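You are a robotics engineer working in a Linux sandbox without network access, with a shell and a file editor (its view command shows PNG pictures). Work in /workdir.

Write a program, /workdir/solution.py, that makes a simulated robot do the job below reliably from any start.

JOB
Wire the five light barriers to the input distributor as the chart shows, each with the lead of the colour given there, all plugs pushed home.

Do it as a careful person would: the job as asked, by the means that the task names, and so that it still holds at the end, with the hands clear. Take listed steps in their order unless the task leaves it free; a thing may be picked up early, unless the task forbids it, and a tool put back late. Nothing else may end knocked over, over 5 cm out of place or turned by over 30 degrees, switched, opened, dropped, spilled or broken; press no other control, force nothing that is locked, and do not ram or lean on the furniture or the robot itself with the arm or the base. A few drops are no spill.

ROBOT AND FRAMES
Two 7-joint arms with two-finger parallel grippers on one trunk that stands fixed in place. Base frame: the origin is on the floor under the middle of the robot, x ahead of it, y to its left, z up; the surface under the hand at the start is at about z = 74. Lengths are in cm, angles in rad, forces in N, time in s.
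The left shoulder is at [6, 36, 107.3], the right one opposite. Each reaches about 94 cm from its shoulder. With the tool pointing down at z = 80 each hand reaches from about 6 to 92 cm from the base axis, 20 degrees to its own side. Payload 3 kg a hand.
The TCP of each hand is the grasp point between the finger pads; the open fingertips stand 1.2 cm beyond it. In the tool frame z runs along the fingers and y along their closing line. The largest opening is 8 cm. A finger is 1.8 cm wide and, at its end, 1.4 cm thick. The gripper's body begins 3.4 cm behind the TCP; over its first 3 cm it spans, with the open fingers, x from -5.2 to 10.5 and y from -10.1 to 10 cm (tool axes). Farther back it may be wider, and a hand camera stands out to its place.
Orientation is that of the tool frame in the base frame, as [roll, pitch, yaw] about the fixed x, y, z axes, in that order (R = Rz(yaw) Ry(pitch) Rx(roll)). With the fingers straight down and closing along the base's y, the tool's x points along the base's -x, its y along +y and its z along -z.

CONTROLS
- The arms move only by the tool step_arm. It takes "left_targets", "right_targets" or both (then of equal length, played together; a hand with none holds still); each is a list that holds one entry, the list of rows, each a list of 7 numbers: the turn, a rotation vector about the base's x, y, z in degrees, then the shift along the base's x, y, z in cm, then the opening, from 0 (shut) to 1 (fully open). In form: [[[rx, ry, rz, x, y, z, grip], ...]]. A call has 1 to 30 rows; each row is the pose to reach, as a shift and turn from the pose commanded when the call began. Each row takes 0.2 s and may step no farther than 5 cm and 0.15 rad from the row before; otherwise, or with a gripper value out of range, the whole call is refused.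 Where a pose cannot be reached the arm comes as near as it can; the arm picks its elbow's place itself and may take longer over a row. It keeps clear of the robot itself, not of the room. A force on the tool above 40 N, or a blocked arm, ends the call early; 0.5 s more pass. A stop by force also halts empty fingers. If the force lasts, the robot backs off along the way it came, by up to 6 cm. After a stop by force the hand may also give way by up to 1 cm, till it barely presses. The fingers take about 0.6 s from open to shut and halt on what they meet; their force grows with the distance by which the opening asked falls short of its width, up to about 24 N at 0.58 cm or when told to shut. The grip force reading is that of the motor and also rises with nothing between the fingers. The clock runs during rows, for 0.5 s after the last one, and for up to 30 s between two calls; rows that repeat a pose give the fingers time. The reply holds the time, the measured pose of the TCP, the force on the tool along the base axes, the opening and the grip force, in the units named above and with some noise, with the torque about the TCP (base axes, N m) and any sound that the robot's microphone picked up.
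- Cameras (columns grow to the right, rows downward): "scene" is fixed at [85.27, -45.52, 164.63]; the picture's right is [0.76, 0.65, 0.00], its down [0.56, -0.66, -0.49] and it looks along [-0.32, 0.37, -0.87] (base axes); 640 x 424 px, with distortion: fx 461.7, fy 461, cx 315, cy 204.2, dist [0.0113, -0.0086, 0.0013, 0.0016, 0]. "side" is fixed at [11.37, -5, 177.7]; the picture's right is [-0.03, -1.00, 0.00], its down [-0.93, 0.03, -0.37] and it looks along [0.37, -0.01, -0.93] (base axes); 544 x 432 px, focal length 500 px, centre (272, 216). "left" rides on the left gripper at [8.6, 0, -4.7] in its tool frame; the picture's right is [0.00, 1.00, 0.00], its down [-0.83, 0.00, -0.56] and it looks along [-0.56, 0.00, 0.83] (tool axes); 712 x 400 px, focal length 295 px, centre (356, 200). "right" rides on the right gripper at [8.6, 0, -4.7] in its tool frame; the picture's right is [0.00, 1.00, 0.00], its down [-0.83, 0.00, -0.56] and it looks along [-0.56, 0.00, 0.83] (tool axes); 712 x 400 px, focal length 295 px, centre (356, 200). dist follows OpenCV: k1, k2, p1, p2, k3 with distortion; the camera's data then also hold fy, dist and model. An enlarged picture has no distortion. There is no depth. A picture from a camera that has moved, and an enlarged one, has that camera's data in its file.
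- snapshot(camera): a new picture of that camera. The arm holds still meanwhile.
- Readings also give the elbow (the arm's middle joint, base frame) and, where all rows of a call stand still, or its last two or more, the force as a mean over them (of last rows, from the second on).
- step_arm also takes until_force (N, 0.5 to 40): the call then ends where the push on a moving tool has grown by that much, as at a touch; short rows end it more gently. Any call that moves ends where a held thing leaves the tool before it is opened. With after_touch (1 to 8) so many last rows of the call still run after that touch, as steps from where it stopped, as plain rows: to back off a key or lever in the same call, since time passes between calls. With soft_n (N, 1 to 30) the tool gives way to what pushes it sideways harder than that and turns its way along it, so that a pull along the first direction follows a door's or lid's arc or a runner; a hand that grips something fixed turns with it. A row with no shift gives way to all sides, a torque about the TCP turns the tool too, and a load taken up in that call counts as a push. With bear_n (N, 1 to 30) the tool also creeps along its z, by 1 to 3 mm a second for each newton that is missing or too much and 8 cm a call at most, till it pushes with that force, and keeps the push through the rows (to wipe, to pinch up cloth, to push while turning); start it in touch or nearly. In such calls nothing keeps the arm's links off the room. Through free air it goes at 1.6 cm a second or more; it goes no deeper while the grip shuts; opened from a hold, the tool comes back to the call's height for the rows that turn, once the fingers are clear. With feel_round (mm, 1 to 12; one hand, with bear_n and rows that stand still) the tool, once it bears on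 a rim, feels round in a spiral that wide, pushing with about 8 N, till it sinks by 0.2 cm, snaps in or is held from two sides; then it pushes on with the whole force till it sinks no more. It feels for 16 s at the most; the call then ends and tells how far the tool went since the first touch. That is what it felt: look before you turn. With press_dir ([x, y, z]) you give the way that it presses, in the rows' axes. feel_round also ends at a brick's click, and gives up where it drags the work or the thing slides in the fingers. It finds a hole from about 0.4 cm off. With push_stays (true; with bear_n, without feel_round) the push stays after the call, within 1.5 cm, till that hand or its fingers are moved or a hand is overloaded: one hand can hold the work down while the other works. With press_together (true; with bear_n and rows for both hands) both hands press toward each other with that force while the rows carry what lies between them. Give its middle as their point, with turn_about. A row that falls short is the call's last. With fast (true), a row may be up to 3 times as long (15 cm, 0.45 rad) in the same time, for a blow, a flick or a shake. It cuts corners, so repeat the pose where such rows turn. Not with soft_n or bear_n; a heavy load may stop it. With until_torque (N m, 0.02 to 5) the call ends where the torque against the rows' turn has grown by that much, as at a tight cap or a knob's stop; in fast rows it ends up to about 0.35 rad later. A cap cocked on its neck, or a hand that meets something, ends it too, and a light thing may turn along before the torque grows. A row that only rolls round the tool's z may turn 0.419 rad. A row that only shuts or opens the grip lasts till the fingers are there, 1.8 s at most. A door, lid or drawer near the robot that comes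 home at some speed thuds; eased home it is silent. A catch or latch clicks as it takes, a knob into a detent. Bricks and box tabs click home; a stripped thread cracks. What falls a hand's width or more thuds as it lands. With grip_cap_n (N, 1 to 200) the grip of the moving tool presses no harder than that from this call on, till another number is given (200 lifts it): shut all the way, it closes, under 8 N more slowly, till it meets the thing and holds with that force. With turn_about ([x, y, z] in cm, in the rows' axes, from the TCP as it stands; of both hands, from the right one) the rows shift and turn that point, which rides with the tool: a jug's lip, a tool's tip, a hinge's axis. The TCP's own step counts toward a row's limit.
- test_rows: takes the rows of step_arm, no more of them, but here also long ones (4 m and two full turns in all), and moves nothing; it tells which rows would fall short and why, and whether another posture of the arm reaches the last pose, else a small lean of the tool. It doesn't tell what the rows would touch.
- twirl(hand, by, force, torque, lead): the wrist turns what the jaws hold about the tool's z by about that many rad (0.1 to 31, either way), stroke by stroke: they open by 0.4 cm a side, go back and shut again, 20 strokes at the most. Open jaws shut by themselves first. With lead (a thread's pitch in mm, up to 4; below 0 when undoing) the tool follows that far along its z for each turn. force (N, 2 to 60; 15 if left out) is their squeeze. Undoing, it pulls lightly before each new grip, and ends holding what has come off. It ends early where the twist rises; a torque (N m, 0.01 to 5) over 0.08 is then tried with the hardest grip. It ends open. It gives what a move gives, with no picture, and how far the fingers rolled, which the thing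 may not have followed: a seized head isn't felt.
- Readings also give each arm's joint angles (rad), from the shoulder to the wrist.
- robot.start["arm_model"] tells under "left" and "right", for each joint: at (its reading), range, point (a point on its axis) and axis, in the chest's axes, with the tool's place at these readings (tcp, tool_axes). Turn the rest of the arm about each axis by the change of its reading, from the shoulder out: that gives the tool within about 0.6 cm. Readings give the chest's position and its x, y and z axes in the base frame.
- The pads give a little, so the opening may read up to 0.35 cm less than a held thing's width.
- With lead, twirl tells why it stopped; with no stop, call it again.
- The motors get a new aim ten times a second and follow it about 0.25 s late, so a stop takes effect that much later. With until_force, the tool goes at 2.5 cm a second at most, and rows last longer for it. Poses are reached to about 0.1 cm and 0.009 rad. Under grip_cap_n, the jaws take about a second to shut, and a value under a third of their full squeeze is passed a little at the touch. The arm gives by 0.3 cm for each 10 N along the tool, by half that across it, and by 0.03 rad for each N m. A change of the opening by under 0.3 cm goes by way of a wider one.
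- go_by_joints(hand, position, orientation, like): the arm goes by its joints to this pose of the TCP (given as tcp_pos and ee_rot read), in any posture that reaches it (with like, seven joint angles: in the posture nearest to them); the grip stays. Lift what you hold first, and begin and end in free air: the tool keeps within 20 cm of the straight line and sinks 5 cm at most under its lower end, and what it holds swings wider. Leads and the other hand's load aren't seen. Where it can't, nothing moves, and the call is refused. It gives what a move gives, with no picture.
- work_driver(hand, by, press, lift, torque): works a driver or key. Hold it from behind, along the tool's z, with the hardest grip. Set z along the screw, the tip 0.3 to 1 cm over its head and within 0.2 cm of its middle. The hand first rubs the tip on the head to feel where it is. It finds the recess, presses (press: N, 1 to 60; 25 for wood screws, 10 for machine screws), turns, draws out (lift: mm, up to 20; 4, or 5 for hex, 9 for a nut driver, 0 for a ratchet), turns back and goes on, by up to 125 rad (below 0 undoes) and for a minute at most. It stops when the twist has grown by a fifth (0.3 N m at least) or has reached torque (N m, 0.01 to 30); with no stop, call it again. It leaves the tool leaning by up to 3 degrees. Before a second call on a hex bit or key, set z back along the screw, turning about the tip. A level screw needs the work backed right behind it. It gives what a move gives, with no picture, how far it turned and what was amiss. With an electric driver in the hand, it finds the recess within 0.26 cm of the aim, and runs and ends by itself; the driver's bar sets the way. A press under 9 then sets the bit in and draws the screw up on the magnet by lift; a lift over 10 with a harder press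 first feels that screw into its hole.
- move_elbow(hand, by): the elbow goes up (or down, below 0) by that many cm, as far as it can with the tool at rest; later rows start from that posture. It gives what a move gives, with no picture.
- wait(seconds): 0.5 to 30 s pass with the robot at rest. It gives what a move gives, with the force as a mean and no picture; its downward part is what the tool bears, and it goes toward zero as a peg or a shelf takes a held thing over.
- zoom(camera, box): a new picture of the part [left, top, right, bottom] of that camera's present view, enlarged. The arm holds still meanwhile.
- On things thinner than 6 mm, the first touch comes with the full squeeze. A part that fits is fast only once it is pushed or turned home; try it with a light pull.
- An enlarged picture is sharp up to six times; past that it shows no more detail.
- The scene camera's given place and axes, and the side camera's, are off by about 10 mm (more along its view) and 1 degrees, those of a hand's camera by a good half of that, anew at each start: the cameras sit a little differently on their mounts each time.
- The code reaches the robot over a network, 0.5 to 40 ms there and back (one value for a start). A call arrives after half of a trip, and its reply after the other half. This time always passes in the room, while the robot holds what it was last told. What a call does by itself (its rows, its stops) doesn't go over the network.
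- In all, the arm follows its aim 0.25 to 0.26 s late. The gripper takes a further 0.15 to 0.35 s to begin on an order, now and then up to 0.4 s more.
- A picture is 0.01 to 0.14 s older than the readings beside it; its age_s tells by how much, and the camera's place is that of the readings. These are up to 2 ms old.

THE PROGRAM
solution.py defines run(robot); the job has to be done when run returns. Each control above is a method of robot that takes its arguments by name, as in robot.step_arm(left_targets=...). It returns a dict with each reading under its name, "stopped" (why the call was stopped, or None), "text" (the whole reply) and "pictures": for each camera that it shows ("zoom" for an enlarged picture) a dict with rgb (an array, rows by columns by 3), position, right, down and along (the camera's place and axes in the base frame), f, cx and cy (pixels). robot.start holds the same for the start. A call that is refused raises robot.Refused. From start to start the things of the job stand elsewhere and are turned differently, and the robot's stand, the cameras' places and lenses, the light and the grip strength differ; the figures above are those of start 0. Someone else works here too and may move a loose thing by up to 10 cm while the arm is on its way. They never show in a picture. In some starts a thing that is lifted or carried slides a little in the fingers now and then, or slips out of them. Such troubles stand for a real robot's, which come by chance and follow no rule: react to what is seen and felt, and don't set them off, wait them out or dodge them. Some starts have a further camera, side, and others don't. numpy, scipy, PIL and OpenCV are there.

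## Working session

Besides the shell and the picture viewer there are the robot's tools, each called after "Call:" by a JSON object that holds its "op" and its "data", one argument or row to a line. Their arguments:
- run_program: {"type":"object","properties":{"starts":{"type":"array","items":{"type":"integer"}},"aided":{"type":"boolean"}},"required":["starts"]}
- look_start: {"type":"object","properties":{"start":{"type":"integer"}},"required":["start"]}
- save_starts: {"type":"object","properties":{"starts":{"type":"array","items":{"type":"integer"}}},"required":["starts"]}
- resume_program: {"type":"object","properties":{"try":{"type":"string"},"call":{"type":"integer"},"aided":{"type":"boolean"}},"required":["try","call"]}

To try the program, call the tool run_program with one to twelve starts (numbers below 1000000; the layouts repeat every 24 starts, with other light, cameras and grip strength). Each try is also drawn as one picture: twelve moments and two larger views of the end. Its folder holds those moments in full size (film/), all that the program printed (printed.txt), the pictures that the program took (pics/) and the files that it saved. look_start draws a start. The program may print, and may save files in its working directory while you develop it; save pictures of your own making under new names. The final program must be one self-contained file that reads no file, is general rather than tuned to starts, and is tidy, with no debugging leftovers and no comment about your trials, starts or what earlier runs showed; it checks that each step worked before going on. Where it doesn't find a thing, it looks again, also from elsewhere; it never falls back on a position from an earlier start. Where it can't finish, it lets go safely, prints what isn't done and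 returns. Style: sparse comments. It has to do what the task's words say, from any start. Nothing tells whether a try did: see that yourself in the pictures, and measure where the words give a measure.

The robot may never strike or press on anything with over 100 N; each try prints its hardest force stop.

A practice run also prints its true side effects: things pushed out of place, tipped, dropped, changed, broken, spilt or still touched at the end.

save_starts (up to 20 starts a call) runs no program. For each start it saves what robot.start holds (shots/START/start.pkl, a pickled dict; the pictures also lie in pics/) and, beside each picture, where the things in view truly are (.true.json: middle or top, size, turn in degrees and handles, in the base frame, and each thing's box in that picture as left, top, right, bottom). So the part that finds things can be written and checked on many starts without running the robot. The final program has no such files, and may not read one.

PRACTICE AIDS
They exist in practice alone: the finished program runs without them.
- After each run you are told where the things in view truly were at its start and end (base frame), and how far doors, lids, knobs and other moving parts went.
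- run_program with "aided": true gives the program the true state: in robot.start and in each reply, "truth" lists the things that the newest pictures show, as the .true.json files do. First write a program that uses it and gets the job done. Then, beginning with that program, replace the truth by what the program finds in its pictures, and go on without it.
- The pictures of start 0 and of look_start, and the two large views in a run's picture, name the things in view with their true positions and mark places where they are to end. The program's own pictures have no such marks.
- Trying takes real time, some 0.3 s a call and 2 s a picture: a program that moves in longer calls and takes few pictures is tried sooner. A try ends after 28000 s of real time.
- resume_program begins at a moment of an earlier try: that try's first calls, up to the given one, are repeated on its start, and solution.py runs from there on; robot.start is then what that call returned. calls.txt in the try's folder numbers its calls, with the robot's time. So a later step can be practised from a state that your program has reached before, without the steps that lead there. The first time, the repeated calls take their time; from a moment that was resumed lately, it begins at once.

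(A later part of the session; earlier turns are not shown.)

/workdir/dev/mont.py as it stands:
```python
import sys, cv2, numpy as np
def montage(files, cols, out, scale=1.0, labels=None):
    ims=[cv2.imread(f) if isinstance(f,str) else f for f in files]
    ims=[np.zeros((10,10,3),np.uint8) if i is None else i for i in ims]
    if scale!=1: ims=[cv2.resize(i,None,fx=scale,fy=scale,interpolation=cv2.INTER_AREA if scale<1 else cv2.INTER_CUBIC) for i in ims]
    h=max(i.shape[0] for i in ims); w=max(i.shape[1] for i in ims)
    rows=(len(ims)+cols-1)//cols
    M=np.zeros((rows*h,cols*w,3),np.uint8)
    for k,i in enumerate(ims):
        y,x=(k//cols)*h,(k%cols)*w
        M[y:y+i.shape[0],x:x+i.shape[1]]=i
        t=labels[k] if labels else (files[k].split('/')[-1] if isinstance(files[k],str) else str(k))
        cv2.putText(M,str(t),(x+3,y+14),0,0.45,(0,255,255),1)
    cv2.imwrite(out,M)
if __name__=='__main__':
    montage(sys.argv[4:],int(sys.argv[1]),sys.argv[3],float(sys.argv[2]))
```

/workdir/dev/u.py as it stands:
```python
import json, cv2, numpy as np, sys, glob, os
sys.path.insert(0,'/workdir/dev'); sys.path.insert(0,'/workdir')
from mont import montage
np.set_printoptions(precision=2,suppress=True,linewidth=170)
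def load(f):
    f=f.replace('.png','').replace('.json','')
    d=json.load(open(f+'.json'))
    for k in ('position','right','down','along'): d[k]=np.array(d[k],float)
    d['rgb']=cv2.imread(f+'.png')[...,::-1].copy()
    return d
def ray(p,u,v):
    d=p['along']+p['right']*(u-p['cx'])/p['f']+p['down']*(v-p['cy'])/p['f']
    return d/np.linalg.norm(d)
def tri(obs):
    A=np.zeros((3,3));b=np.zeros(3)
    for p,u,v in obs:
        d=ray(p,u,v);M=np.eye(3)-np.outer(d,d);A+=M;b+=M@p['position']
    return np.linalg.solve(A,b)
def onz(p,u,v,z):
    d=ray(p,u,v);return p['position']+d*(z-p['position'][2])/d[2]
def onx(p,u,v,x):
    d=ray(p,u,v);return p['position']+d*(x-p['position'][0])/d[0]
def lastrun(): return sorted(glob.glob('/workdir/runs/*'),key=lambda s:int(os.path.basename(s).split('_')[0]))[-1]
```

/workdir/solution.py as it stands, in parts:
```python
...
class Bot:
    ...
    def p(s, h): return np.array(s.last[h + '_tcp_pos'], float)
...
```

View /workdir/view/a.png

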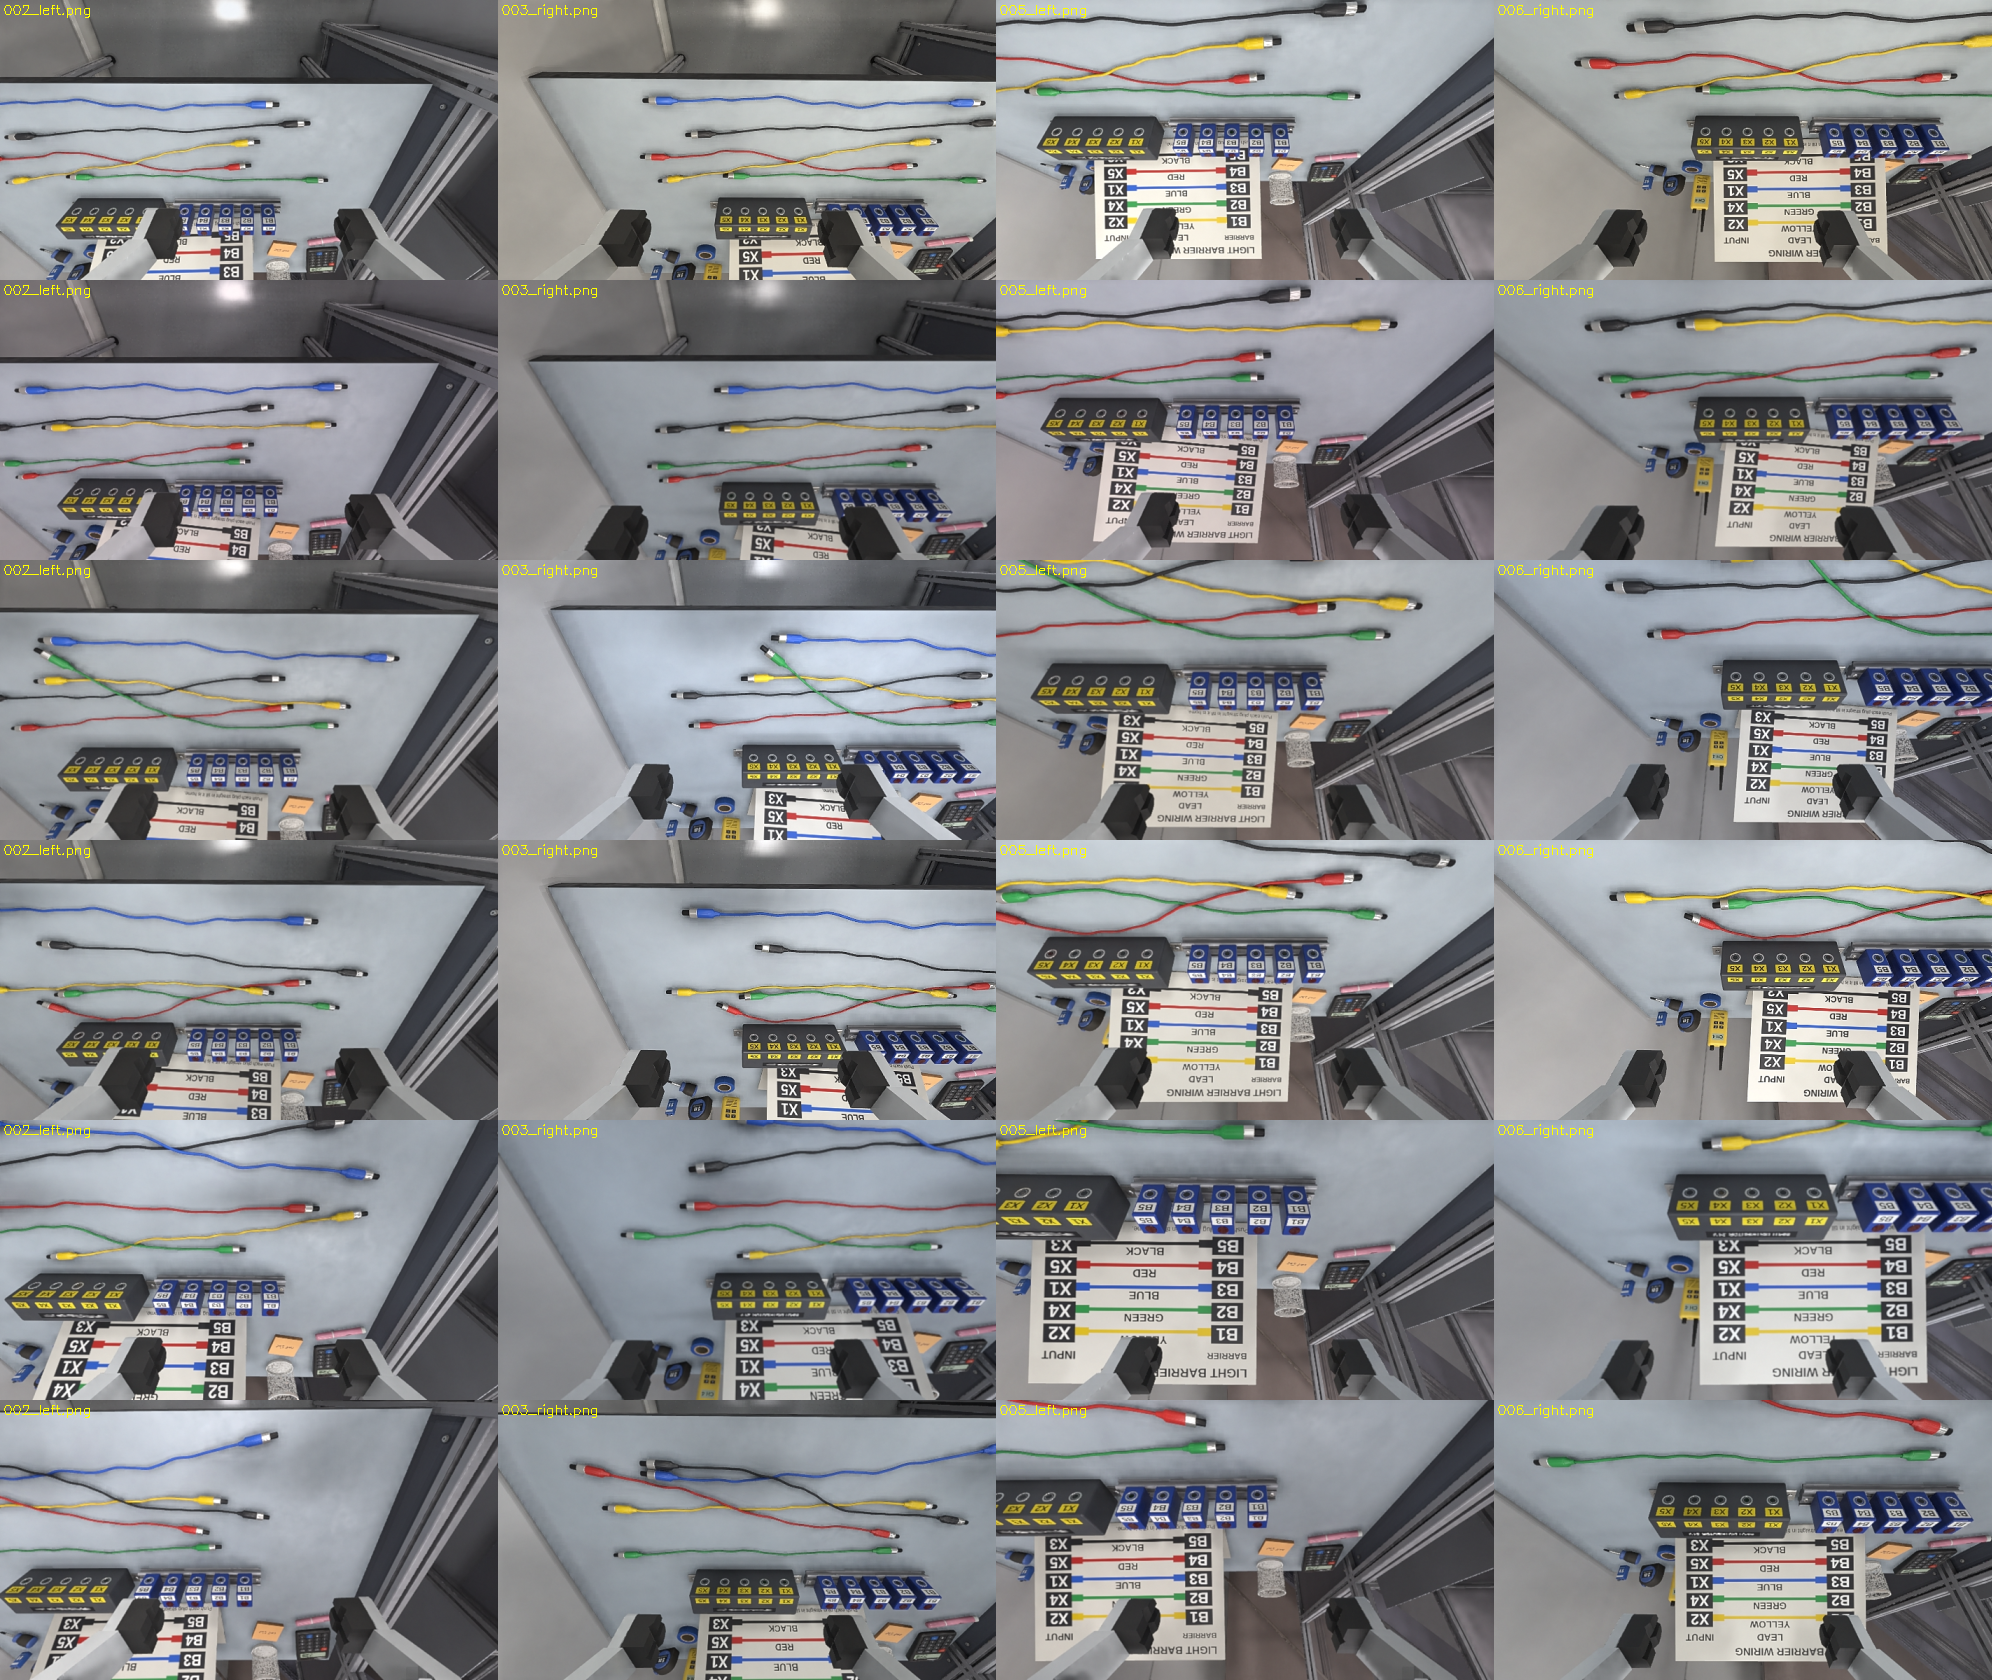

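```bash
cd /workdir; mkdir -p src; cat > src/a_head.py <<'E'
"""Wires five light barriers to the input distributor as the wiring chart shows."""
import itertools
import math

import cv2
import numpy as np
from scipy import ndimage
from scipy.optimize import least_squares, linear_sum_assignment
from scipy.spatial.transform import Rotation

# Lengths are in cm, angles in degrees unless named otherwise.
TABLE = 74.0
SOCKET_HEIGHT = 3.8
RING_RADIUS = 0.88
HANDS = ('left', 'right')
UP = np.array([0.0, 0.0, 1.0])
FINGERS_DOWN = np.diag([-1.0, 1.0, -1.0])


def turn(axis, degrees):
    return Rotation.from_euler(axis, degrees, degrees=True).as_matrix()


def tool_axes(yaw=0.0, pitch=0.0, roll=0.0):
    """Fingers down; the hand camera looks toward `yaw`, a negative pitch raises its gaze."""
    return turn('z', yaw) @ turn('y', pitch) @ turn('x', roll) @ FINGERS_DOWN


def heading(yaw):
    return np.array([math.cos(math.radians(yaw)), math.sin(math.radians(yaw)), 0.0])


def yaw_of(vector):
    return math.degrees(math.atan2(vector[1], vector[0]))


def wrap(degrees):
    return (degrees + 180.0) % 360.0 - 180.0


def unit(vector):
    return vector / np.linalg.norm(vector, axis=-1, keepdims=True)


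class View:
    """A hand camera's picture; `mount` (turn in rad, shift) corrects its stated place."""

    def __init__(self, picture, mount=None):
        mount = np.zeros(6) if mount is None else mount
        stated = np.column_stack([picture['right'], picture['down'], picture['along']])
        self.picture = picture
        self.axes = stated @ Rotation.from_rotvec(mount[:3]).as_matrix()
        self.place = np.asarray(picture['position']) + stated @ mount[3:]
        self.f = picture['f']
        self.centre = np.array([picture['cx'], picture['cy']]) - 0.5
        self.rgb = picture['rgb']

    def project(self, points):
        local = (np.asarray(points) - self.place) @ self.axes
        return self.centre + self.f * local[..., :2] / np.maximum(local[..., 2:], 1e-3)

    def ray(self, pixels):
        xy = (np.asarray(pixels, float) - self.centre) / self.f
        return unit(np.concatenate([xy, np.ones_like(xy[..., :1])], -1) @ self.axes.T)

    def on_plane(self, pixels, point, normal):
        rays = self.ray(pixels)
        return self.place + rays * (((point - self.place) @ normal) / (rays @ normal))[..., None]

    def shows(self, points, margin=2):
        uv = self.project(points)
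        height, width = self.rgb.shape[:2]
        return ((uv[..., 0] > margin) & (uv[..., 0] < width - 1 - margin)
                & (uv[..., 1] > margin) & (uv[..., 1] < height - 1 - margin))

    def sample(self, points, image=None):
        """The picture's values at a 2-d grid of points."""
        uv = np.clip(self.project(points), -9, 9999).astype(np.float32)
        image = self.rgb if image is None else image
        return cv2.remap(image.astype(np.float32), uv[..., 0], uv[..., 1], cv2.INTER_LINEAR,
                         borderMode=cv2.BORDER_REPLICATE)


def grid(origin, row_axis, rows, column_axis, columns):
    return (np.asarray(origin) + np.asarray(rows)[:, None, None] * row_axis
            + np.asarray(columns)[None, :, None] * column_axis)

E
cat > src/b_sockets.py <<'E'

# ---------------------------------------------------------------- sockets

class Row:
    """Five sockets side by side, listed from the robot's left to its right."""

    def __init__(self, centre, yaw, pitch):
        self.centre, self.yaw, self.pitch = np.array(centre, float), float(yaw), float(pitch)
        self.inward = heading(yaw)
        self.leftward = heading(yaw + 90)
        self.sockets = self.centre + np.outer(np.arange(2, -3, -1), self.leftward) * pitch


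def ring_candidates(view):
    """Likely socket rings as rows of x, y, match and blueness of the housing."""
    step, level = 0.1, TABLE + SOCKET_HEIGHT
    offsets = np.arange(-13, 14) * step
    radius = np.hypot(*np.meshgrid(offsets, offsets))
    pattern = np.exp(-((radius - RING_RADIUS) / 0.15) ** 2) + 0.35 * np.exp(-((radius - 0.55) / 0.1) ** 2)
    light = np.sqrt(view.rgb.min(axis=2).astype(np.float32) + 4)
    ys, zs = np.arange(-55, 50, step), np.arange(-2.4, 2.41, step)
    ahead, left = heading(0), heading(90)
    found = []
    for x in np.arange(view.place[0] + 10, 100, 2.0):
        points = grid([x, 0, level], UP, zs, left, ys)
        match = cv2.matchTemplate(view.sample(points, light), pattern.astype(np.float32), cv2.TM_CCOEFF_NORMED)
        peaks = (match > 0.4) & (match == ndimage.maximum_filter(match, 15))
        for i, j in zip(*np.nonzero(peaks)):
            point = points[i + 13, j + 13]
            if not view.shows(point, 10):
                continue
            housing = view.sample(grid(point, UP, [-1.25, 1.2], left, [-0.7, 0, 0.7])).mean(axis=(0, 1))
            place = view.on_plane(view.project(point), level * UP, UP)
            if abs((place - point) @ ahead) < 2.5:
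                found.append([place[0], place[1], match[i, j], (housing[2] - housing[0]) / (housing.sum() + 10)])
    kept = []
    for candidate in sorted(found, key=lambda c: -c[2]):
        if all(math.dist(candidate[:2], other[:2]) > 1.5 for other in kept):
            kept.append(candidate)
    return np.array(kept[:60]).reshape(-1, 4)


def find_row(view, blue):
    """The barriers' row (blue housings) or the distributor's, roughly; None if it isn't seen whole."""
    rings = ring_candidates(view)
    rings = rings[(rings[:, 3] > 0.16) == blue]
    best, best_score = None, 2.5
    for first, last in itertools.permutations(rings[:, :2], 2):
        span = first - last
        if not (13 < np.linalg.norm(span) < 26 and abs(wrap(yaw_of(span) - 90)) < 30):
            continue
        expected = first - np.outer(np.arange(5) / 4, span)
        distance = np.linalg.norm(expected[:, None] - rings[None, :, :2], axis=2)
        if distance.min(axis=1).max() > 0.6:
            continue
        members = rings[distance.argmin(axis=1)]
        if members[:, 2].sum() > best_score:
            best_score = members[:, 2].sum()
            best = Row([*members[:, :2].mean(axis=0), TABLE + SOCKET_HEIGHT], yaw_of(span) - 90,
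                       np.linalg.norm(span) / 4)
    return best


def ring_pixel(view, row, guess):
    """The exact pixel of the middle of the ring near `guess`, or None."""
    step = 0.05
    offsets = np.arange(-26, 27) * step
    radius = np.hypot(*np.meshgrid(offsets, offsets))
    pattern = np.exp(-((radius - RING_RADIUS) / 0.13) ** 2) + 0.35 * np.exp(-((radius - 0.55) / 0.08) ** 2)
    light = np.sqrt(view.rgb.min(axis=2).astype(np.float32) + 4)
    wide = np.arange(-62, 63) * step
    points = grid(guess, UP, wide, row.leftward, wide)
    match = cv2.matchTemplate(view.sample(points, light), pattern.astype(np.float32), cv2.TM_CCOEFF_NORMED)
    i, j = np.unravel_index(match.argmax(), match.shape)
    centre = points[i + 26, j + 26]
    if match[i, j] < 0.45 or not view.shows(centre, 25):
        return None
    angles = np.linspace(0, 2 * np.pi, 48, endpoint=False)
    spokes = np.outer(np.cos(angles), row.leftward) + np.outer(np.sin(angles), UP)
    radii = np.arange(0.66, 1.2, 0.01)
    design = np.column_stack([np.cos(angles), np.sin(angles), np.ones(48)])
    for _ in range(2):
        profile = view.sample(centre + spokes[:, None] * radii[None, :, None], light)
        weight = np.clip(profile - (0.5 * profile.max(1) + 0.5 * profile.min(1))[:, None], 0, None) + 1e-6
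        ridge = (weight * radii).sum(1) / weight.sum(1)
        fit = least_squares(lambda p: design @ p - ridge, [0, 0, RING_RADIUS], loss='soft_l1', f_scale=0.02)
        centre = centre + fit.x[0] * row.leftward + fit.x[1] * UP
    return view.project(centre) if np.median(np.abs(fit.fun)) < 0.035 else None


def adjust(sightings, rows, mounts):
    """Fits both rows and both camera mounts to sightings of (hand, picture, row name, index, pixel)."""
    def unpack(p):
        return ({name: Row(p[5 * k:5 * k + 3], p[5 * k + 3], p[5 * k + 4]) for k, name in enumerate(rows)},
                {hand: p[10 + 6 * k:16 + 6 * k] for k, hand in enumerate(HANDS)})

    def misfit(p):
        new_rows, new_mounts = unpack(p)
        views, errors = {}, []
        for hand, picture, name, index, pixel in sightings:
            if id(picture) not in views:
                views[id(picture)] = View(picture, new_mounts[hand])
            errors.append((views[id(picture)].project(new_rows[name].sockets[index]) - pixel) / 0.3)
        errors += [mount / np.repeat([0.015, 0.8], 3) for mount in new_mounts.values()]
        errors += [[(row.centre[2] - TABLE - SOCKET_HEIGHT) / 0.5] for row in new_rows.values()]
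        return np.concatenate(errors)

    start = np.concatenate([[*row.centre, row.yaw, row.pitch] for row in rows.values()]
                           + [mounts[hand] for hand in HANDS])
    scale = np.concatenate([np.ones(10), np.tile(np.repeat([0.02, 1.0], 3), 2)])
    fit = least_squares(misfit, least_squares(misfit, start, x_scale=scale).x, x_scale=scale,
                        loss='soft_l1', f_scale=2.0)
    return (*unpack(fit.x), 0.3 * float(np.median(np.abs(fit.fun[:2 * len(sightings)]))))

E
cat > dev/build.sh <<'E'
#!/bin/bash
cd /workdir; cat src/[a-y]_*.py > dev/core.py
if [ -n "$1" ]; then cat dev/core.py "$@" > solution.py; else cat dev/core.py src/z_run.py > solution.py; fi
python3 -m py_compile solution.py && rm -rf __pycache__
E
chmod +x dev/build.sh; dev/build.sh /dev/null
python3 - <<'E'
import sys,time; sys.path.insert(0,'dev')
from u import *
from core import *
for d in sorted(glob.glob('runs/005*')):
    for f in ['002_left','005_left','003_right','006_right']:
        v=View(load(d+'/pics/'+f)); t=time.time()
        out=[]
        for blue in (True,False):
            r=find_row(v,blue)
            out.append(None if r is None else (r.centre[:2].round(1).tolist(),round(r.yaw,1),round(r.pitch,2),sum(ring_pixel(v,r,s) is not None for s in r.sockets)))
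        print(d[9:],f,out,round(time.time()-t,2))
E
```

```text
start1 002_left [([79.7, 9.4], -0.0, 4.9, 5), None] 0.48
start1 005_left [([80.5, 9.4], -0.0, 4.97, 5), ([80.4, -17.8], -0.0, 4.21, 5)] 0.56
start1 003_right [None, ([79.9, -19.4], -0.4, 4.22, 5)] 0.53
start1 006_right [([80.3, 8.5], -0.4, 5.06, 5), ([80.0, -19.2], -0.6, 4.24, 5)] 0.6
start12 002_left [([80.4, 10.0], -0.8, 5.0, 5), ([80.1, -17.2], -0.5, 4.15, 4)] 0.68
start12 005_left [([80.7, 10.0], -0.4, 5.05, 5), ([80.6, -17.5], -0.5, 4.16, 5)] 0.71
start12 003_right [([81.4, 10.8], -0.4, 5.33, 5), ([81.1, -18.2], -0.5, 4.4, 5)] 0.63
start12 006_right [([80.4, 10.6], 0.0, 5.28, 5), ([80.3, -18.3], -0.5, 4.4, 5)] 0.56
start17 002_left [([76.6, 13.6], -0.3, 5.16, 5), ([76.4, -14.7], -0.4, 4.33, 5)] 0.64
start17 005_left [([76.5, 13.8], -0.4, 5.22, 5), ([76.2, -14.8], -0.5, 4.37, 5)] 0.77
start17 003_right [([75.1, 14.5], -0.3, 5.06, 5), ([75.0, -13.0], -0.4, 4.23, 5)] 0.78
start17 006_right [None, ([74.9, -13.0], -0.4, 4.23, 5)] 0.53
start5 002_left [([74.5, 13.6], -0.0, 5.07, 5), ([74.4, -14.2], -0.4, 4.26, 5)] 0.67
start5 005_left [([74.2, 13.8], -0.3, 5.04, 5), ([74.0, -13.9], -0.4, 4.22, 5)] 0.7
start5 003_right [([75.2, 14.6], -0.3, 5.04, 5), ([75.0, -13.0], -0.4, 4.25, 5)] 0.65
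start5 006_right [None, ([75.0, -12.9], -0.9, 4.28, 5)] 0.5
start6 002_left [([65.7, 8.8], -0.7, 5.07, 5), ([65.4, -19.0], -0.6, 4.25, 5)] 0.66
start6 005_left [([65.7, 9.0], -0.5, 5.13, 5), None] 0.5
start6 003_right [([65.4, 9.3], 0.3, 5.05, 5), ([65.4, -18.5], -0.0, 4.28, 5)] 0.68
start6 006_right [None, ([65.3, -18.5], 0.3, 4.3, 5)] 0.51
start9 002_left [([69.8, 4.0], 0.6, 5.02, 5), ([70.0, -23.5], 0.7, 4.23, 5)] 0.66
start9 005_left [([69.7, 3.9], 0.6, 4.98, 5), None] 0.46
start9 003_right [([70.6, 4.0], -0.3, 5.02, 5), ([70.4, -23.5], -0.7, 4.19, 5)] 0.62
start9 006_right [([70.9, 4.4], -0.6, 5.11, 5), ([70.6, -23.4], -0.4, 4.24, 5)] 0.57
```

```bash
cd /workdir; cat > src/m_robot.py <<'E'

# ---------------------------------------------------------------- arms

class Arms:
    """Moves the hands to poses in the base frame and takes calibrated pictures."""

    def __init__(self, robot):
        self.robot = robot
        self.reply = robot.start
        self.grip = {hand: min(1.0, robot.start[hand + '_grip_width'] / MAX_OPENING) for hand in HANDS}
        self.mounts = {hand: np.zeros(6) for hand in HANDS}

    def place(self, hand):
        return np.array(self.reply[hand + '_tcp_pos'], float)

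    def axes(self, hand):
        return Rotation.from_euler('xyz', self.reply[hand + '_ee_rot']).as_matrix()

    def force(self, hand):
        return np.array(self.reply[hand + '_ft_force'], float)

    def opening(self, hand):
        return self.reply[hand + '_grip_width']

    def rows(self, hand, poses, step):
        origin, origin_axes = self.place(hand), self.axes(hand)
        place, axes, rows = origin, origin_axes, []
        for goal, goal_axes in poses:
            goal = place if goal is None else np.asarray(goal, float)
            goal_axes = axes if goal_axes is None else goal_axes
            twist = Rotation.from_matrix(goal_axes @ axes.T).as_rotvec()
            count = max(1, math.ceil(np.linalg.norm(goal - place) / step), math.ceil(np.linalg.norm(twist) / 0.14))
            for part in np.arange(1, count + 1) / count:
                turned = Rotation.from_rotvec(twist * part).as_matrix() @ axes @ origin_axes.T
                rows.append([*Rotation.from_matrix(turned).as_rotvec(degrees=True),
                             *(place + (goal - place) * part - origin), self.grip[hand]])
            place, axes = goal, goal_axes
        return rows

    def move_both(self, paths, step=4.0, rest=0, **options):
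        """Takes each hand through its list of (place, axes); returns why it stopped, if it did."""
        plans = {hand: self.rows(hand, poses, step) for hand, poses in paths.items()}
        count = max(map(len, plans.values())) + rest
        plans = {hand: np.array(rows + rows[-1:] * (count - len(rows))) for hand, rows in plans.items()}
        for first in range(0, count, 30):
            targets = {}
            for hand, rows in plans.items():
                part = rows[first:first + 30].copy()
                if first:
                    done = rows[first - 1]
                    undo = Rotation.from_rotvec(done[:3], degrees=True).inv()
                    part[:, :3] = (Rotation.from_rotvec(part[:, :3], degrees=True) * undo).as_rotvec(degrees=True)
                    part[:, 3:6] -= done[3:6]
                targets[hand + '_targets'] = [part.tolist()]
            self.reply = self.robot.step_arm(**targets, **options)
            if self.reply['stopped']:
                break
        return self.reply['stopped']

    def move(self, hand, place=None, axes=None, opening=None, **options):
        if opening is not None:
            self.grip[hand] = opening / MAX_OPENING
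        return self.move_both({hand: [(place, axes)]}, **options)

    def settle(self, hand, place, axes, tolerance=0.05):
        """Corrects what is left of the way after a move."""
        for _ in range(3):
            tilt = Rotation.from_matrix(axes @ self.axes(hand).T).magnitude()
            if np.linalg.norm(place - self.place(hand)) < tolerance and tilt < 0.008:
                break
            self.move(hand, place, axes)

    def look(self, hand):
        return View(self.robot.snapshot(camera=hand)['pictures'][hand], self.mounts[hand])

    def look_closely(self, hand, view, points):
        """An enlarged picture of the part of `view` that holds the points."""
        height, width = view.rgb.shape[:2]
        uv = view.project(np.reshape(points, (-1, 3)))
        size = np.array([width, height]) * np.clip((np.ptp(uv, axis=0) / [width, height]).max(), 1 / 6, 1)
        corner = np.clip((uv.min(0) + uv.max(0) - size) / 2, 0, [width, height] - size)
        box = [int(v) for v in (*corner, *(corner + size))]
        return View(self.robot.zoom(camera=hand, box=box)['pictures']['zoom'], self.mounts[hand])


def viewing_place(point, axes, distance, below=0.0):
    """Where the TCP goes for its camera to see `point` at that distance, `below` degrees under its axis."""
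    angle = math.radians(CAMERA_TILT + below)
    return point - axes @ (CAMERA_PLACE + distance * np.array([-math.sin(angle), 0, math.cos(angle)]))

E
python3 - <<'E'
p='/workdir/src/a_head.py'
s=open(p).read()
s=s.replace("HANDS = (","MAX_OPENING = 8.0\nCAMERA_PLACE = np.array([8.6, 0.0, -4.7])\nCAMERA_TILT = 34.2\nHANDS = (")
open(p,'w').write(s)
E
cat > dev/exp_common.py <<'E'

def brief(a, h, tag=''):
    r = a.reply
    print(tag, r['clock'], r[h + '_tcp_pos'], r[h + '_ee_rot'], 'F', r[h + '_ft_force'], 'T', r[h + '_torque'], 'w', r[h + '_grip_width'], r[h + '_grip_force'], r['stopped'],
          [l for l in r['text'].split('\n') if not l.startswith(('left', 'right', 'chest', 'clock'))])
def tplugs(a, colour):
    T = a.reply.get('truth') or a.robot.start['truth']
    return [t for t in T if t['name'] == colour + ' plug']
def calib(a):
    a.move_both({'left': [([50, 13, 102], tool_axes(0, -14))], 'right': [([50, -19, 102], tool_axes(0, -14))]}, rest=1)
    own = {'left': 'barriers', 'right': 'inputs'}
    rows = {own[h]: find_row(a.look(h), h == 'left') for h in HANDS}
    S = []
    for yaw, pitch, roll, dist in [(0, -15, 0, 30), (28, -8, 0, 23), (0, 0, 16, 22), (-28, -8, 0, 23), (0, 4, -16, 22), (0, -15, 0, 20)]:
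        paths = {}
        for h in HANDS:
            R = tool_axes(rows[own[h]].yaw + yaw, pitch, roll)
            paths[h] = [(viewing_place(rows[own[h]].centre, R, dist, 4), R)]
        a.move_both(paths, rest=2)
        for h in HANDS:
            v = a.look(h)
            print(h, a.place(h) - paths[h][0][0], a.reply[h + '_joint angles'])
            row = rows[own[h]]
            for k, s in enumerate(row.sockets):
                px = ring_pixel(v, row, s)
                if px is not None: S.append((h, v.picture, own[h], k, px))
        rows, a.mounts, err = adjust(S, rows, a.mounts)
        print(len(S), round(err, 3), [(r.centre.round(2), round(r.yaw, 2), round(r.pitch, 3)) for r in rows.values()], {h: (np.degrees(m[:3]).round(2), m[3:].round(2)) for h, m in a.mounts.items()})
    return rows
E
cat > dev/e1.py <<'E'
def run(robot):
    np.set_printoptions(precision=2, suppress=True, linewidth=200)
    a = Arms(robot)
    rows = calib(a)
    h = 'left'
    a.move('right', [45, -30, 100], tool_axes())
    R = tool_axes(93)
    P = np.array([49.5, 24.9, 74.75]) - 0.7 * heading(93)
    a.move(h, P + 12 * UP, R, opening=4)
    a.look(h)
    a.move(h, P + 2 * UP, R); a.settle(h, P + 2 * UP, R); brief(a, h, 'above')
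    a.look(h)
    a.move(h, P - 0.2 * UP, R, until_force=4, step=0.3); brief(a, h, 'touch')
    a.move(h, [P[0], P[1], 75.3], R); brief(a, h, 'low')
    a.move(h, opening=0, rest=3); brief(a, h, 'shut')
    v = a.look(h)
    a.move(h, a.place(h) + 8 * UP); brief(a, h, 'lift')
    v = a.look(h); a.look_closely(h, v, a.place(h) + np.array([[4, 4, 0], [-4, -4, 0]]))
    row = rows['barriers']; s = row.sockets[0]; R = tool_axes(row.yaw)
    pre = s - 5.0 * row.inward + 0.3 * UP
    a.move(h, pre + 6 * UP, R); a.move(h, pre, R); a.settle(h, pre, R); brief(a, h, 'pre')
    v = a.look(h); a.look_closely(h, v, s + np.array([[0, 3, 1], [-7, -3, 0]]))
    robot.snapshot(camera='side')
    for k in range(16):
        st = a.move(h, pre + (1.0 + 0.2 * k) * row.inward, R); brief(a, h, 'in')
        if abs(a.force(h)[0]) > 28 or st: break
    v = a.look(h); a.look_closely(h, v, s + np.array([[0, 3, 1], [-7, -3, 0]]))
    a.move(h, opening=3, rest=3); brief(a, h, 'open')
    a.move(h, a.place(h) + 8 * UP)
    v = a.look(h); a.look_closely(h, v, s + np.array([[0, 3, 1], [-7, -3, 0]]))
    print(tplugs(a, 'yellow'))
E
dev/build.sh dev/exp_common.py dev/e1.py
```

```text
(no output)
```

Call:
{"op": "run_program", "data": {
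  "starts": [0],
  "aided": true
}}

```text
start 0: the program ran to its end; ended at 48 s after 61 calls; force stops 1, the hardest at 40 N; side effects: none; picture: runs/006_start0/film.png
truly, at the start (base frame, cm): yellow lead middle [49.6, -2.3, 74.4]; yellow plug middle [49.5, 24.9, 74.7], turned 3.0 degrees; yellow plug middle [48.2, -29.6, 74.7], turned -178.0 degrees; green lead middle [60.8, -14.4, 74.3]; green plug middle [59.2, 13.2, 74.7], turned -3.0 degrees; green plug middle [63.3, -41.9, 74.7], turned -178.0 degrees; blue lead middle [40.1, -14.9, 74.3]; blue plug middle [39.7, 12.7, 74.7], turned 0.0 degrees; blue plug middle [40.2, -42.6, 74.7], turned -180.0 degrees; red lead middle [62.6, 4.7, 74.3]; red plug middle [62.8, 32.4, 74.7], turned 179.0 degrees; red plug middle [62.5, -22.9, 74.7], turned -3.0 degrees; black lead middle [50.2, -8.4, 74.3]; black plug middle [45.5, 18.7, 74.7], turned 9.0 degrees; black plug middle [53.8, -35.8, 74.7], turned -171.0 degrees; wiring chart middle [86.1, -2.7, 87.3], turned -91.0 degrees
truly, at the end (base frame, cm): yellow lead middle [48.8, -0.3, 74.5]; yellow plug middle [61.4, 22.2, 75.0], turned -85.0 degrees; yellow plug middle [46.1, -27.4, 74.8], turned -180.0 degrees; green lead middle [60.8, -14.4, 74.3]; green plug middle [59.2, 13.2, 74.7], turned -3.0 degrees; green plug middle [63.3, -41.9, 74.7], turned -178.0 degrees; blue lead middle [40.1, -14.9, 74.3]; blue plug middle [39.7, 12.7, 74.7], turned 0.0 degrees; blue plug middle [40.2, -42.6, 74.7], turned -180.0 degrees; red lead middle [62.6, 4.8, 74.3]; red plug middle [62.6, 32.4, 74.8], turned 178.0 degrees; red plug middle [62.5, -22.9, 74.7], turned -3.0 degrees; black lead middle [50.3, -8.4, 74.3]; black plug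 middle [45.5, 18.7, 74.7], turned 9.0 degrees; black plug middle [53.8, -35.8, 74.7], turned -171.0 degrees; sticky notes middle [89.5, 25.0, 74.5], turned -102.0 degrees

pre 33.9 [59.85, 19.03, 78.51] [-3.141, -0.001, 3.136] F [0.0, -0.5, 0.2] T [0.03, -0.01, -0.03] w 1.39 23.6 None []
in 34.9 [60.85, 19.14, 78.45] [-3.142, 0.007, -3.136] F [0.4, 0.2, -0.8] T [-0.04, -0.05, 0.03] w 1.39 23.9 None []
in 35.6 [61.11, 19.01, 78.44] [3.141, -0.006, -3.136] F [-0.1, 0.5, -0.3] T [-0.03, 0.0, 0.03] w 1.39 23.7 None []
in 36.3 [61.31, 18.95, 78.55] [3.141, 0.003, 3.138] F [0.0, -0.7, -0.4] T [-0.01, 0.02, -0.02] w 1.39 23.8 None []
in 37.1 [61.46, 19.09, 78.55] [3.141, 0.002, 3.138] F [0.3, 0.0, 0.0] T [0.0, -0.02, 0.02] w 1.39 24.6 None []
in 37.8 [61.63, 19.04, 78.44] [-3.141, 0.002, -3.135] F [-1.0, 0.0, -0.4] T [-0.02, 0.02, 0.0] w 1.39 23.8 None []
in 38.6 [61.64, 19.03, 78.44] [3.14, 0.0, -3.135] F [-8.5, 1.4, 2.3] T [0.0, -0.01, 0.01] w 1.39 23.5 None []
in 39.3 [61.7, 19.03, 78.38] [3.138, -0.012, 3.142] F [-19.8, 2.0, 3.8] T [0.02, 0.02, 0.1] w 1.39 24.3 None []
in 40.0 [62.18, 18.95, 78.36] [-3.141, -0.01, 3.138] F [-22.9, -0.1, 1.6] T [0.0, 0.08, -0.02] w 1.39 24.2 None []
in 40.8 [62.47, 19.01, 78.41] [-3.141, -0.002, -3.141] F [-21.5, -0.4, -0.2] T [-0.02, 0.19, -0.02] w 1.4 23.7 None []
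in 41.5 [62.65, 18.99, 78.5] [-3.142, 0.002, -3.14] F [-22.5, -1.9, 0.3] T [-0.05, 0.2, -0.05] w 1.44 23.9 None []
in 42.2 [62.92, 19.0, 78.6] [-3.142, 0.003, -3.138] F [-22.3, -1.6, 2.5] T [-0.03, 0.15, -0.01] w 1.35 24.1 None []
in 43.0 [63.19, 19.02, 78.52] [-3.136, -0.003, 3.14] F [-19.7, -0.4, 2.8] T [0.02, 0.11, -0.02] w 1.36 23.8 None []
in 43.7 [63.19, 19.03, 78.51] [3.142, 0.002, -3.14] F [-20.8, -3.2, 2.1] T [-0.02, 0.13, -0.03] w 1.35 24.4 None []
in 44.7 [63.52, 19.0, 78.55] [3.142, 0.002, -3.142] F [-3.3, 0.4, 0.0] T [-0.01, 0.02, 0.04] w 1.39 23.7 stopped in row 1 (left hand): the force on the tool passed its limit at 40 N (the readings are from after the stop); the commanded pose is now the measured one ['stops so far: 1, the hardest at 40 N', 'stopped in row 1 (left hand): the force on the tool passed its limit at 40 N (the readings are from after the stop); the commanded pose is now the measured one']
open 46.6 [63.61, 19.09, 78.56] [3.142, 0.002, -3.142] F [-0.2, 1.0, 1.2] T [0.02, 0.0, 0.04] w 2.98 0.1 None ['stops so far: 1, the hardest at 40 N']
[{'name': 'yellow plug', 'centre': [61.4, 22.2, 75.0], 'size': [1.5, 1.5, 5.3], 'yaw': -85.0, 'tilt': 97, 'foot_top_z': [73.8, 76.3]}, {'name': 'yellow plug', 'centre': [46.1, -27.4, 74.8], 'size': [1.5, 1.5, 5.3], 'yaw': -180.0, 'tilt': 90, 'foot_top_z': [73.9, 75.6]}]
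```

```bash
cd /workdir; d=$(ls -d runs/* | tail -1); python3 dev/mont.py 3 0.9 view/a.png $(ls $d/pics/*.png | tail -12)
```

```text
(no output)
```

View /workdir/view/a.png

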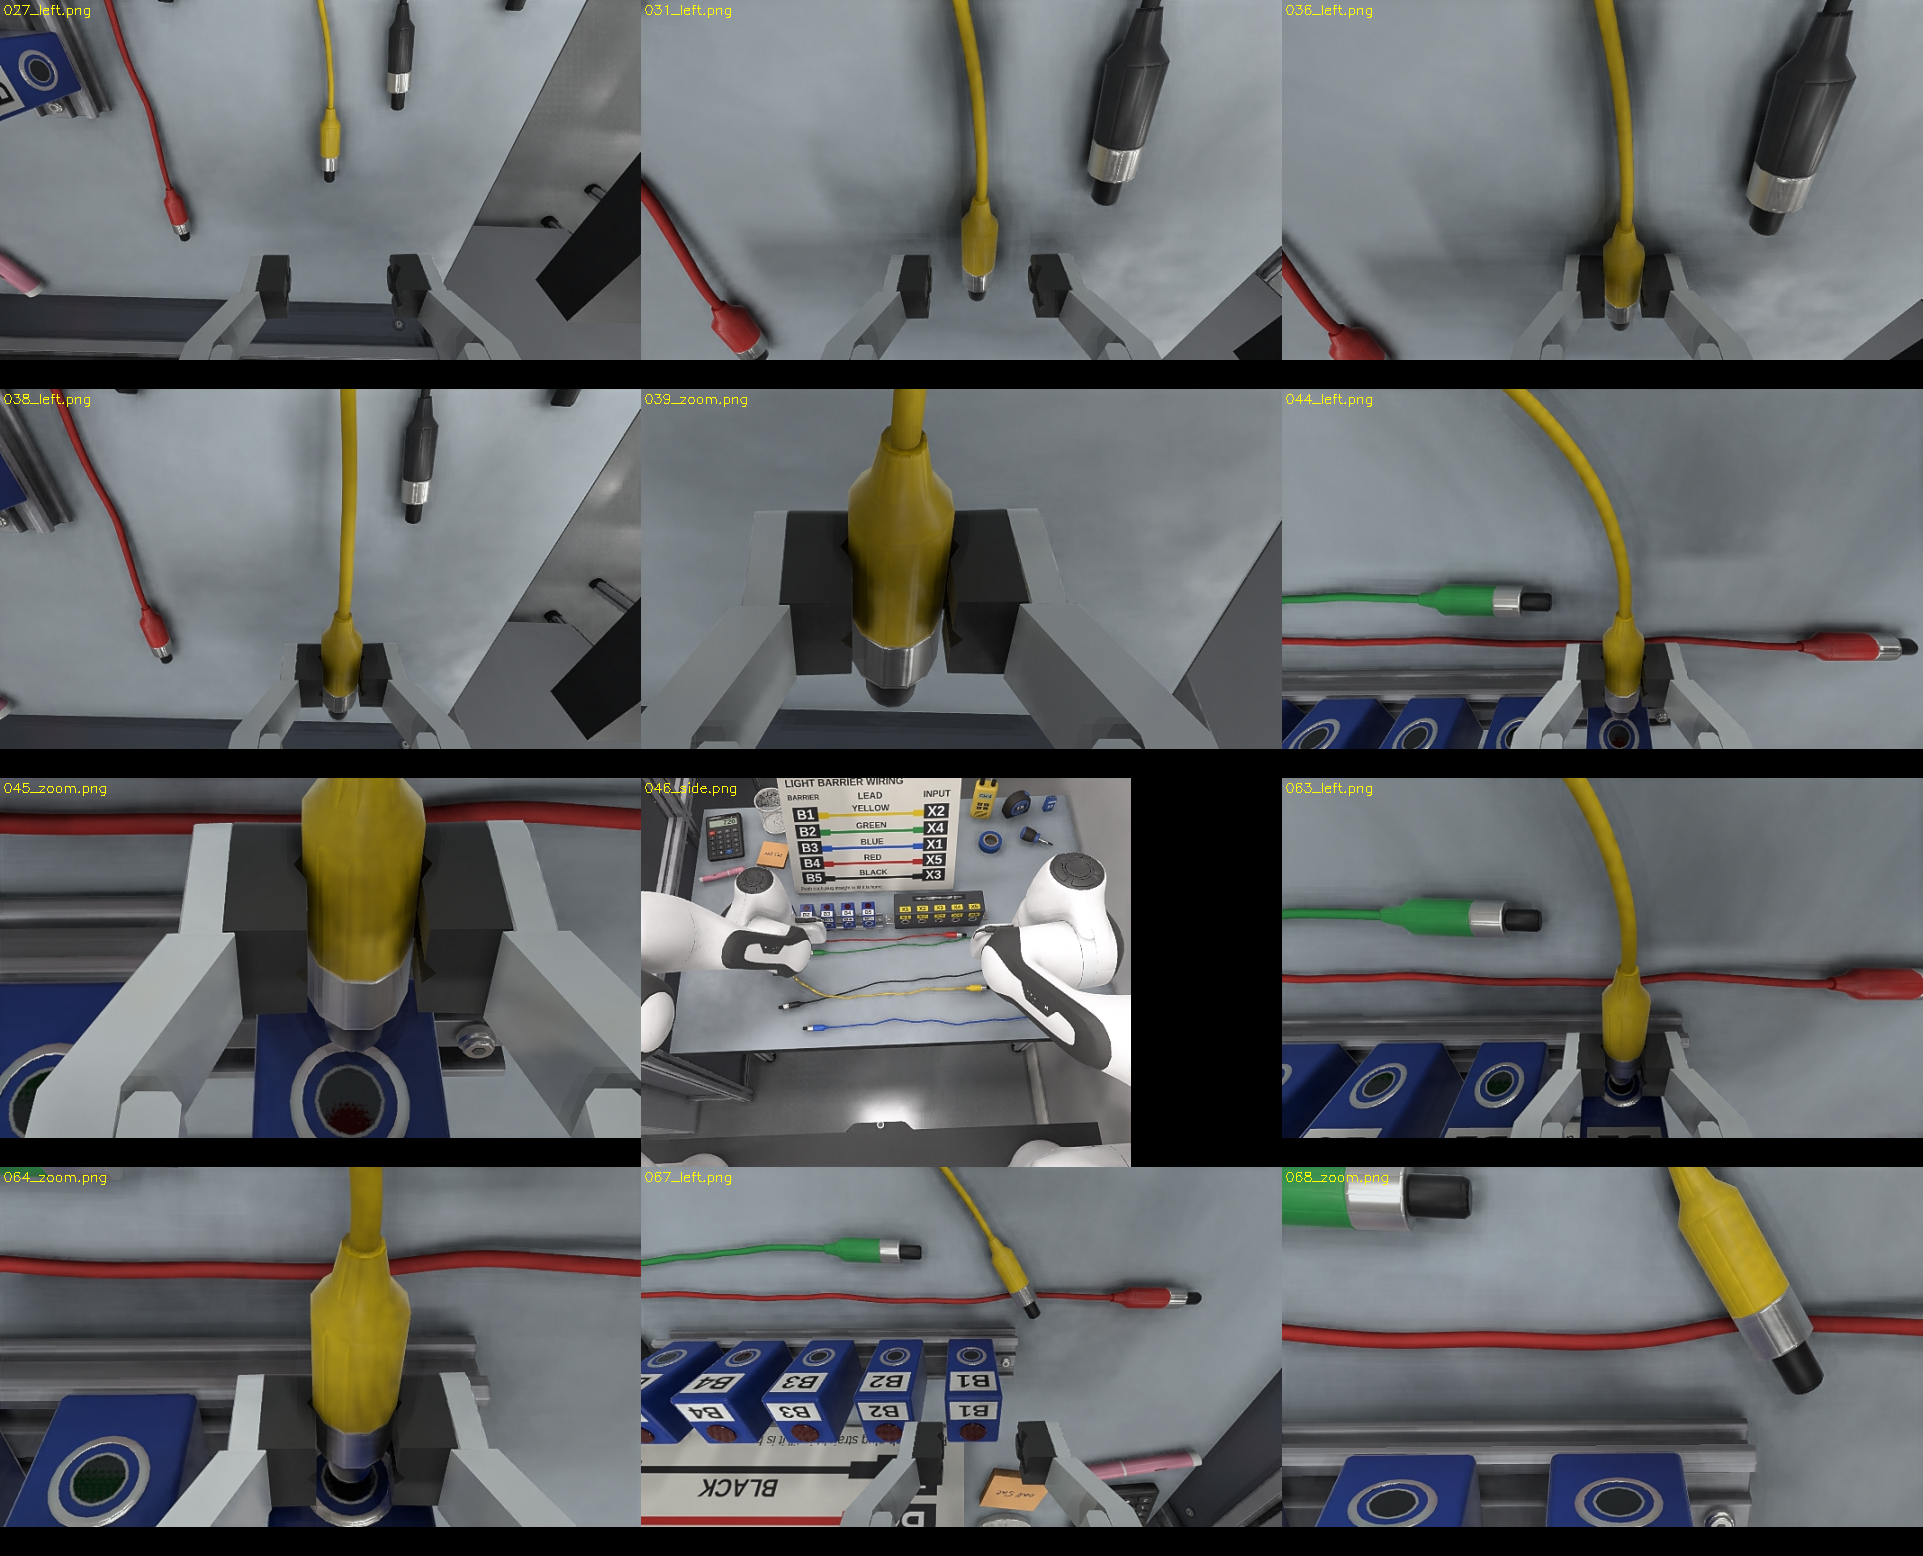

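```bash
cd /workdir; head -26 runs/006_start0/printed.txt | cut -c1-330
```

```text
left [ 0.09 -0.   -0.02] [0.38, 0.051, 0.152, 2.475, -0.358, 0.412, 0.857]
right [0.19 0.12 0.23] [0.047, -0.056, 0.321, 2.613, -0.232, 0.342, 0.588]
10 0.013 [(array([64.65,  9.89, 77.8 ]), 0.5, 4.834), (array([ 65.08, -19.02,  77.8 ]), -0.4, 4.205)] {'left': (array([-0.  ,  0.1 ,  0.11]), array([ 0., -0.,  0.])), 'right': (array([-0.  , -0.07, -0.09]), array([-0.,  0.,  0.]))}
left [ 0.08 -0.05 -0.01] [0.422, 0.358, 0.115, 2.075, -0.271, 0.661, 1.239]
right [-0.16 -0.11 -0.19] [-0.052, 0.206, 0.291, 2.354, -0.047, 0.456, -0.206]
20 0.022 [(array([64.95,  9.04, 77.73]), 0.24, 4.951), (array([ 65.14, -18.46,  77.8 ]), -0.17, 4.19)] {'left': (array([-0.05, -0.04,  0.29]), array([-0.78,  0.07, -0.46])), 'right': (array([-0.12,  0.06, -0.23]), array([ 0.48, -0.03,  0.14]))}
left [-0.09  0.03 -0.03] [0.426, 0.508, 0.162, 1.799, -0.361, 1.031, 0.796]
right [ 0.1  -0.03 -0.07] [-0.122, 0.29, 0.333, 2.218, 0.309, 0.62, -0.054]
30 0.028 [(array([64.94,  9.12, 78.08]), 0.26, 4.954), (array([ 65.15, -18.37,  78.05]), 0.05, 4.197)] {'left': (array([-0.07, -0.04,  0.26]), array([-0.7 ,  0.31, -0.72])), 'right': (array([-0.03,  0.22, -0.38]), array([ 0.5 ,  0.22, -0.05]))}
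left [ 0.    0.1  -0.01] [0.099, 0.274, 0.311, 2.244, -0.154, 0.49, 0.038]
right [-0.04 -0.    0.01] [0.302, 0.262, 0.093, 2.22, -0.236, 0.583, 1.072]
40 0.056 [(array([64.9 ,  9.07, 78.17]), 0.2, 4.973), (array([ 65.13, -18.33,  78.04]), 0.25, 4.203)] {'left': (array([-0.2 , -0.22,  0.28]), array([-0.65,  0.27, -0.93])), 'right': (array([-0.03,  0.19, -0.52]), array([ 0.55,  0.2 , -0.1 ]))}
left [ 0.   -0.12  0.11] [-0.005, 0.377, 0.372, 2.065, 0.246, 0.71, 0.166]
right [ 0.11  0.04 -0.09] [0.3, 0.431, 0.134, 1.904, -0.332, 1.021, 0.62]
50 0.048 [(array([64.9 ,  9.06, 78.19]), 0.14, 4.983), (array([ 65.13, -18.36,  78.1 ]), 0.18, 4.186)] {'left': (array([-0.22, -0.24,  0.33]), array([-0.64,  0.29, -0.99])), 'right': (array([-0.02,  0.13, -0.47]), array([ 0.56,  0.25, -0.06]))}
left [-0.02  0.05 -0.14] [0.431, 0.349, 0.035, 2.227, -0.379, 0.358, 0.808]
right [-0.05 -0.12  0.03] [0.197, 0.272, 0.098, 2.367, -0.382, 0.264, 0.635]
60 0.057 [(array([64.9 ,  9.06, 78.19]), 0.11, 4.991), (array([ 65.13, -18.36,  78.1 ]), 0.02, 4.17)] {'left': (array([-0.21, -0.23,  0.35]), array([-0.65,  0.29, -1.03])), 'right': (array([ 0.02,  0.07, -0.35]), array([0.58, 0.27, 0.03]))}
above 23.6 [49.54, 24.21, 76.71] [3.136, -0.003, -1.52] F [-0.7, -0.6, 0.1] T [-0.02, -0.02, 0.0] w 4.0 0.0 None []
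touch 25.7 [49.56, 24.25, 75.23] [-3.141, 0.002, -1.52] F [0.0, -0.7, 0.1] T [0.01, 0.0, -0.01] w 4.0 0.1 stopped in row 8 (left hand): the force on the tool changed by as much as was asked; the commanded pose now lies on the row's line, as far along as the tool got ["stopped in row 8 (left hand): the force on the tool changed b
low 26.4 [49.5, 24.19, 75.24] [-3.14, 0.002, -1.52] F [0.9, 0.5, 0.4] T [0.02, 0.02, -0.02] w 4.0 0.0 None []
shut 28.2 [49.5, 24.19, 75.32] [-3.14, 0.002, -1.512] F [0.3, 0.2, 1.3] T [0.01, 0.02, 0.01] w 1.39 23.7 None []
lift 29.2 [49.53, 24.05, 83.25] [3.142, 0.002, -1.512] F [0.8, -0.1, -1.5] T [-0.01, 0.03, 0.0] w 1.39 23.9 None []
pre 33.9 [59.85, 19.03, 78.51] [-3.141, -0.001, 3.136] F [0.0, -0.5, 0.2] T [0.03, -0.01, -0.03] w 1.39 23.6 None []
in 34.9 [60.85, 19.14, 78.45] [-3.142, 0.007, -3.136] F [0.4, 0.2, -0.8] T [-0.04, -0.05, 0.03] w 1.39 23.9 None []
in 35.6 [61.11, 19.01, 78.44] [3.141, -0.006, -3.136] F [-0.1, 0.5, -0.3] T [-0.03, 0.0, 0.03] w 1.39 23.7 None []
```

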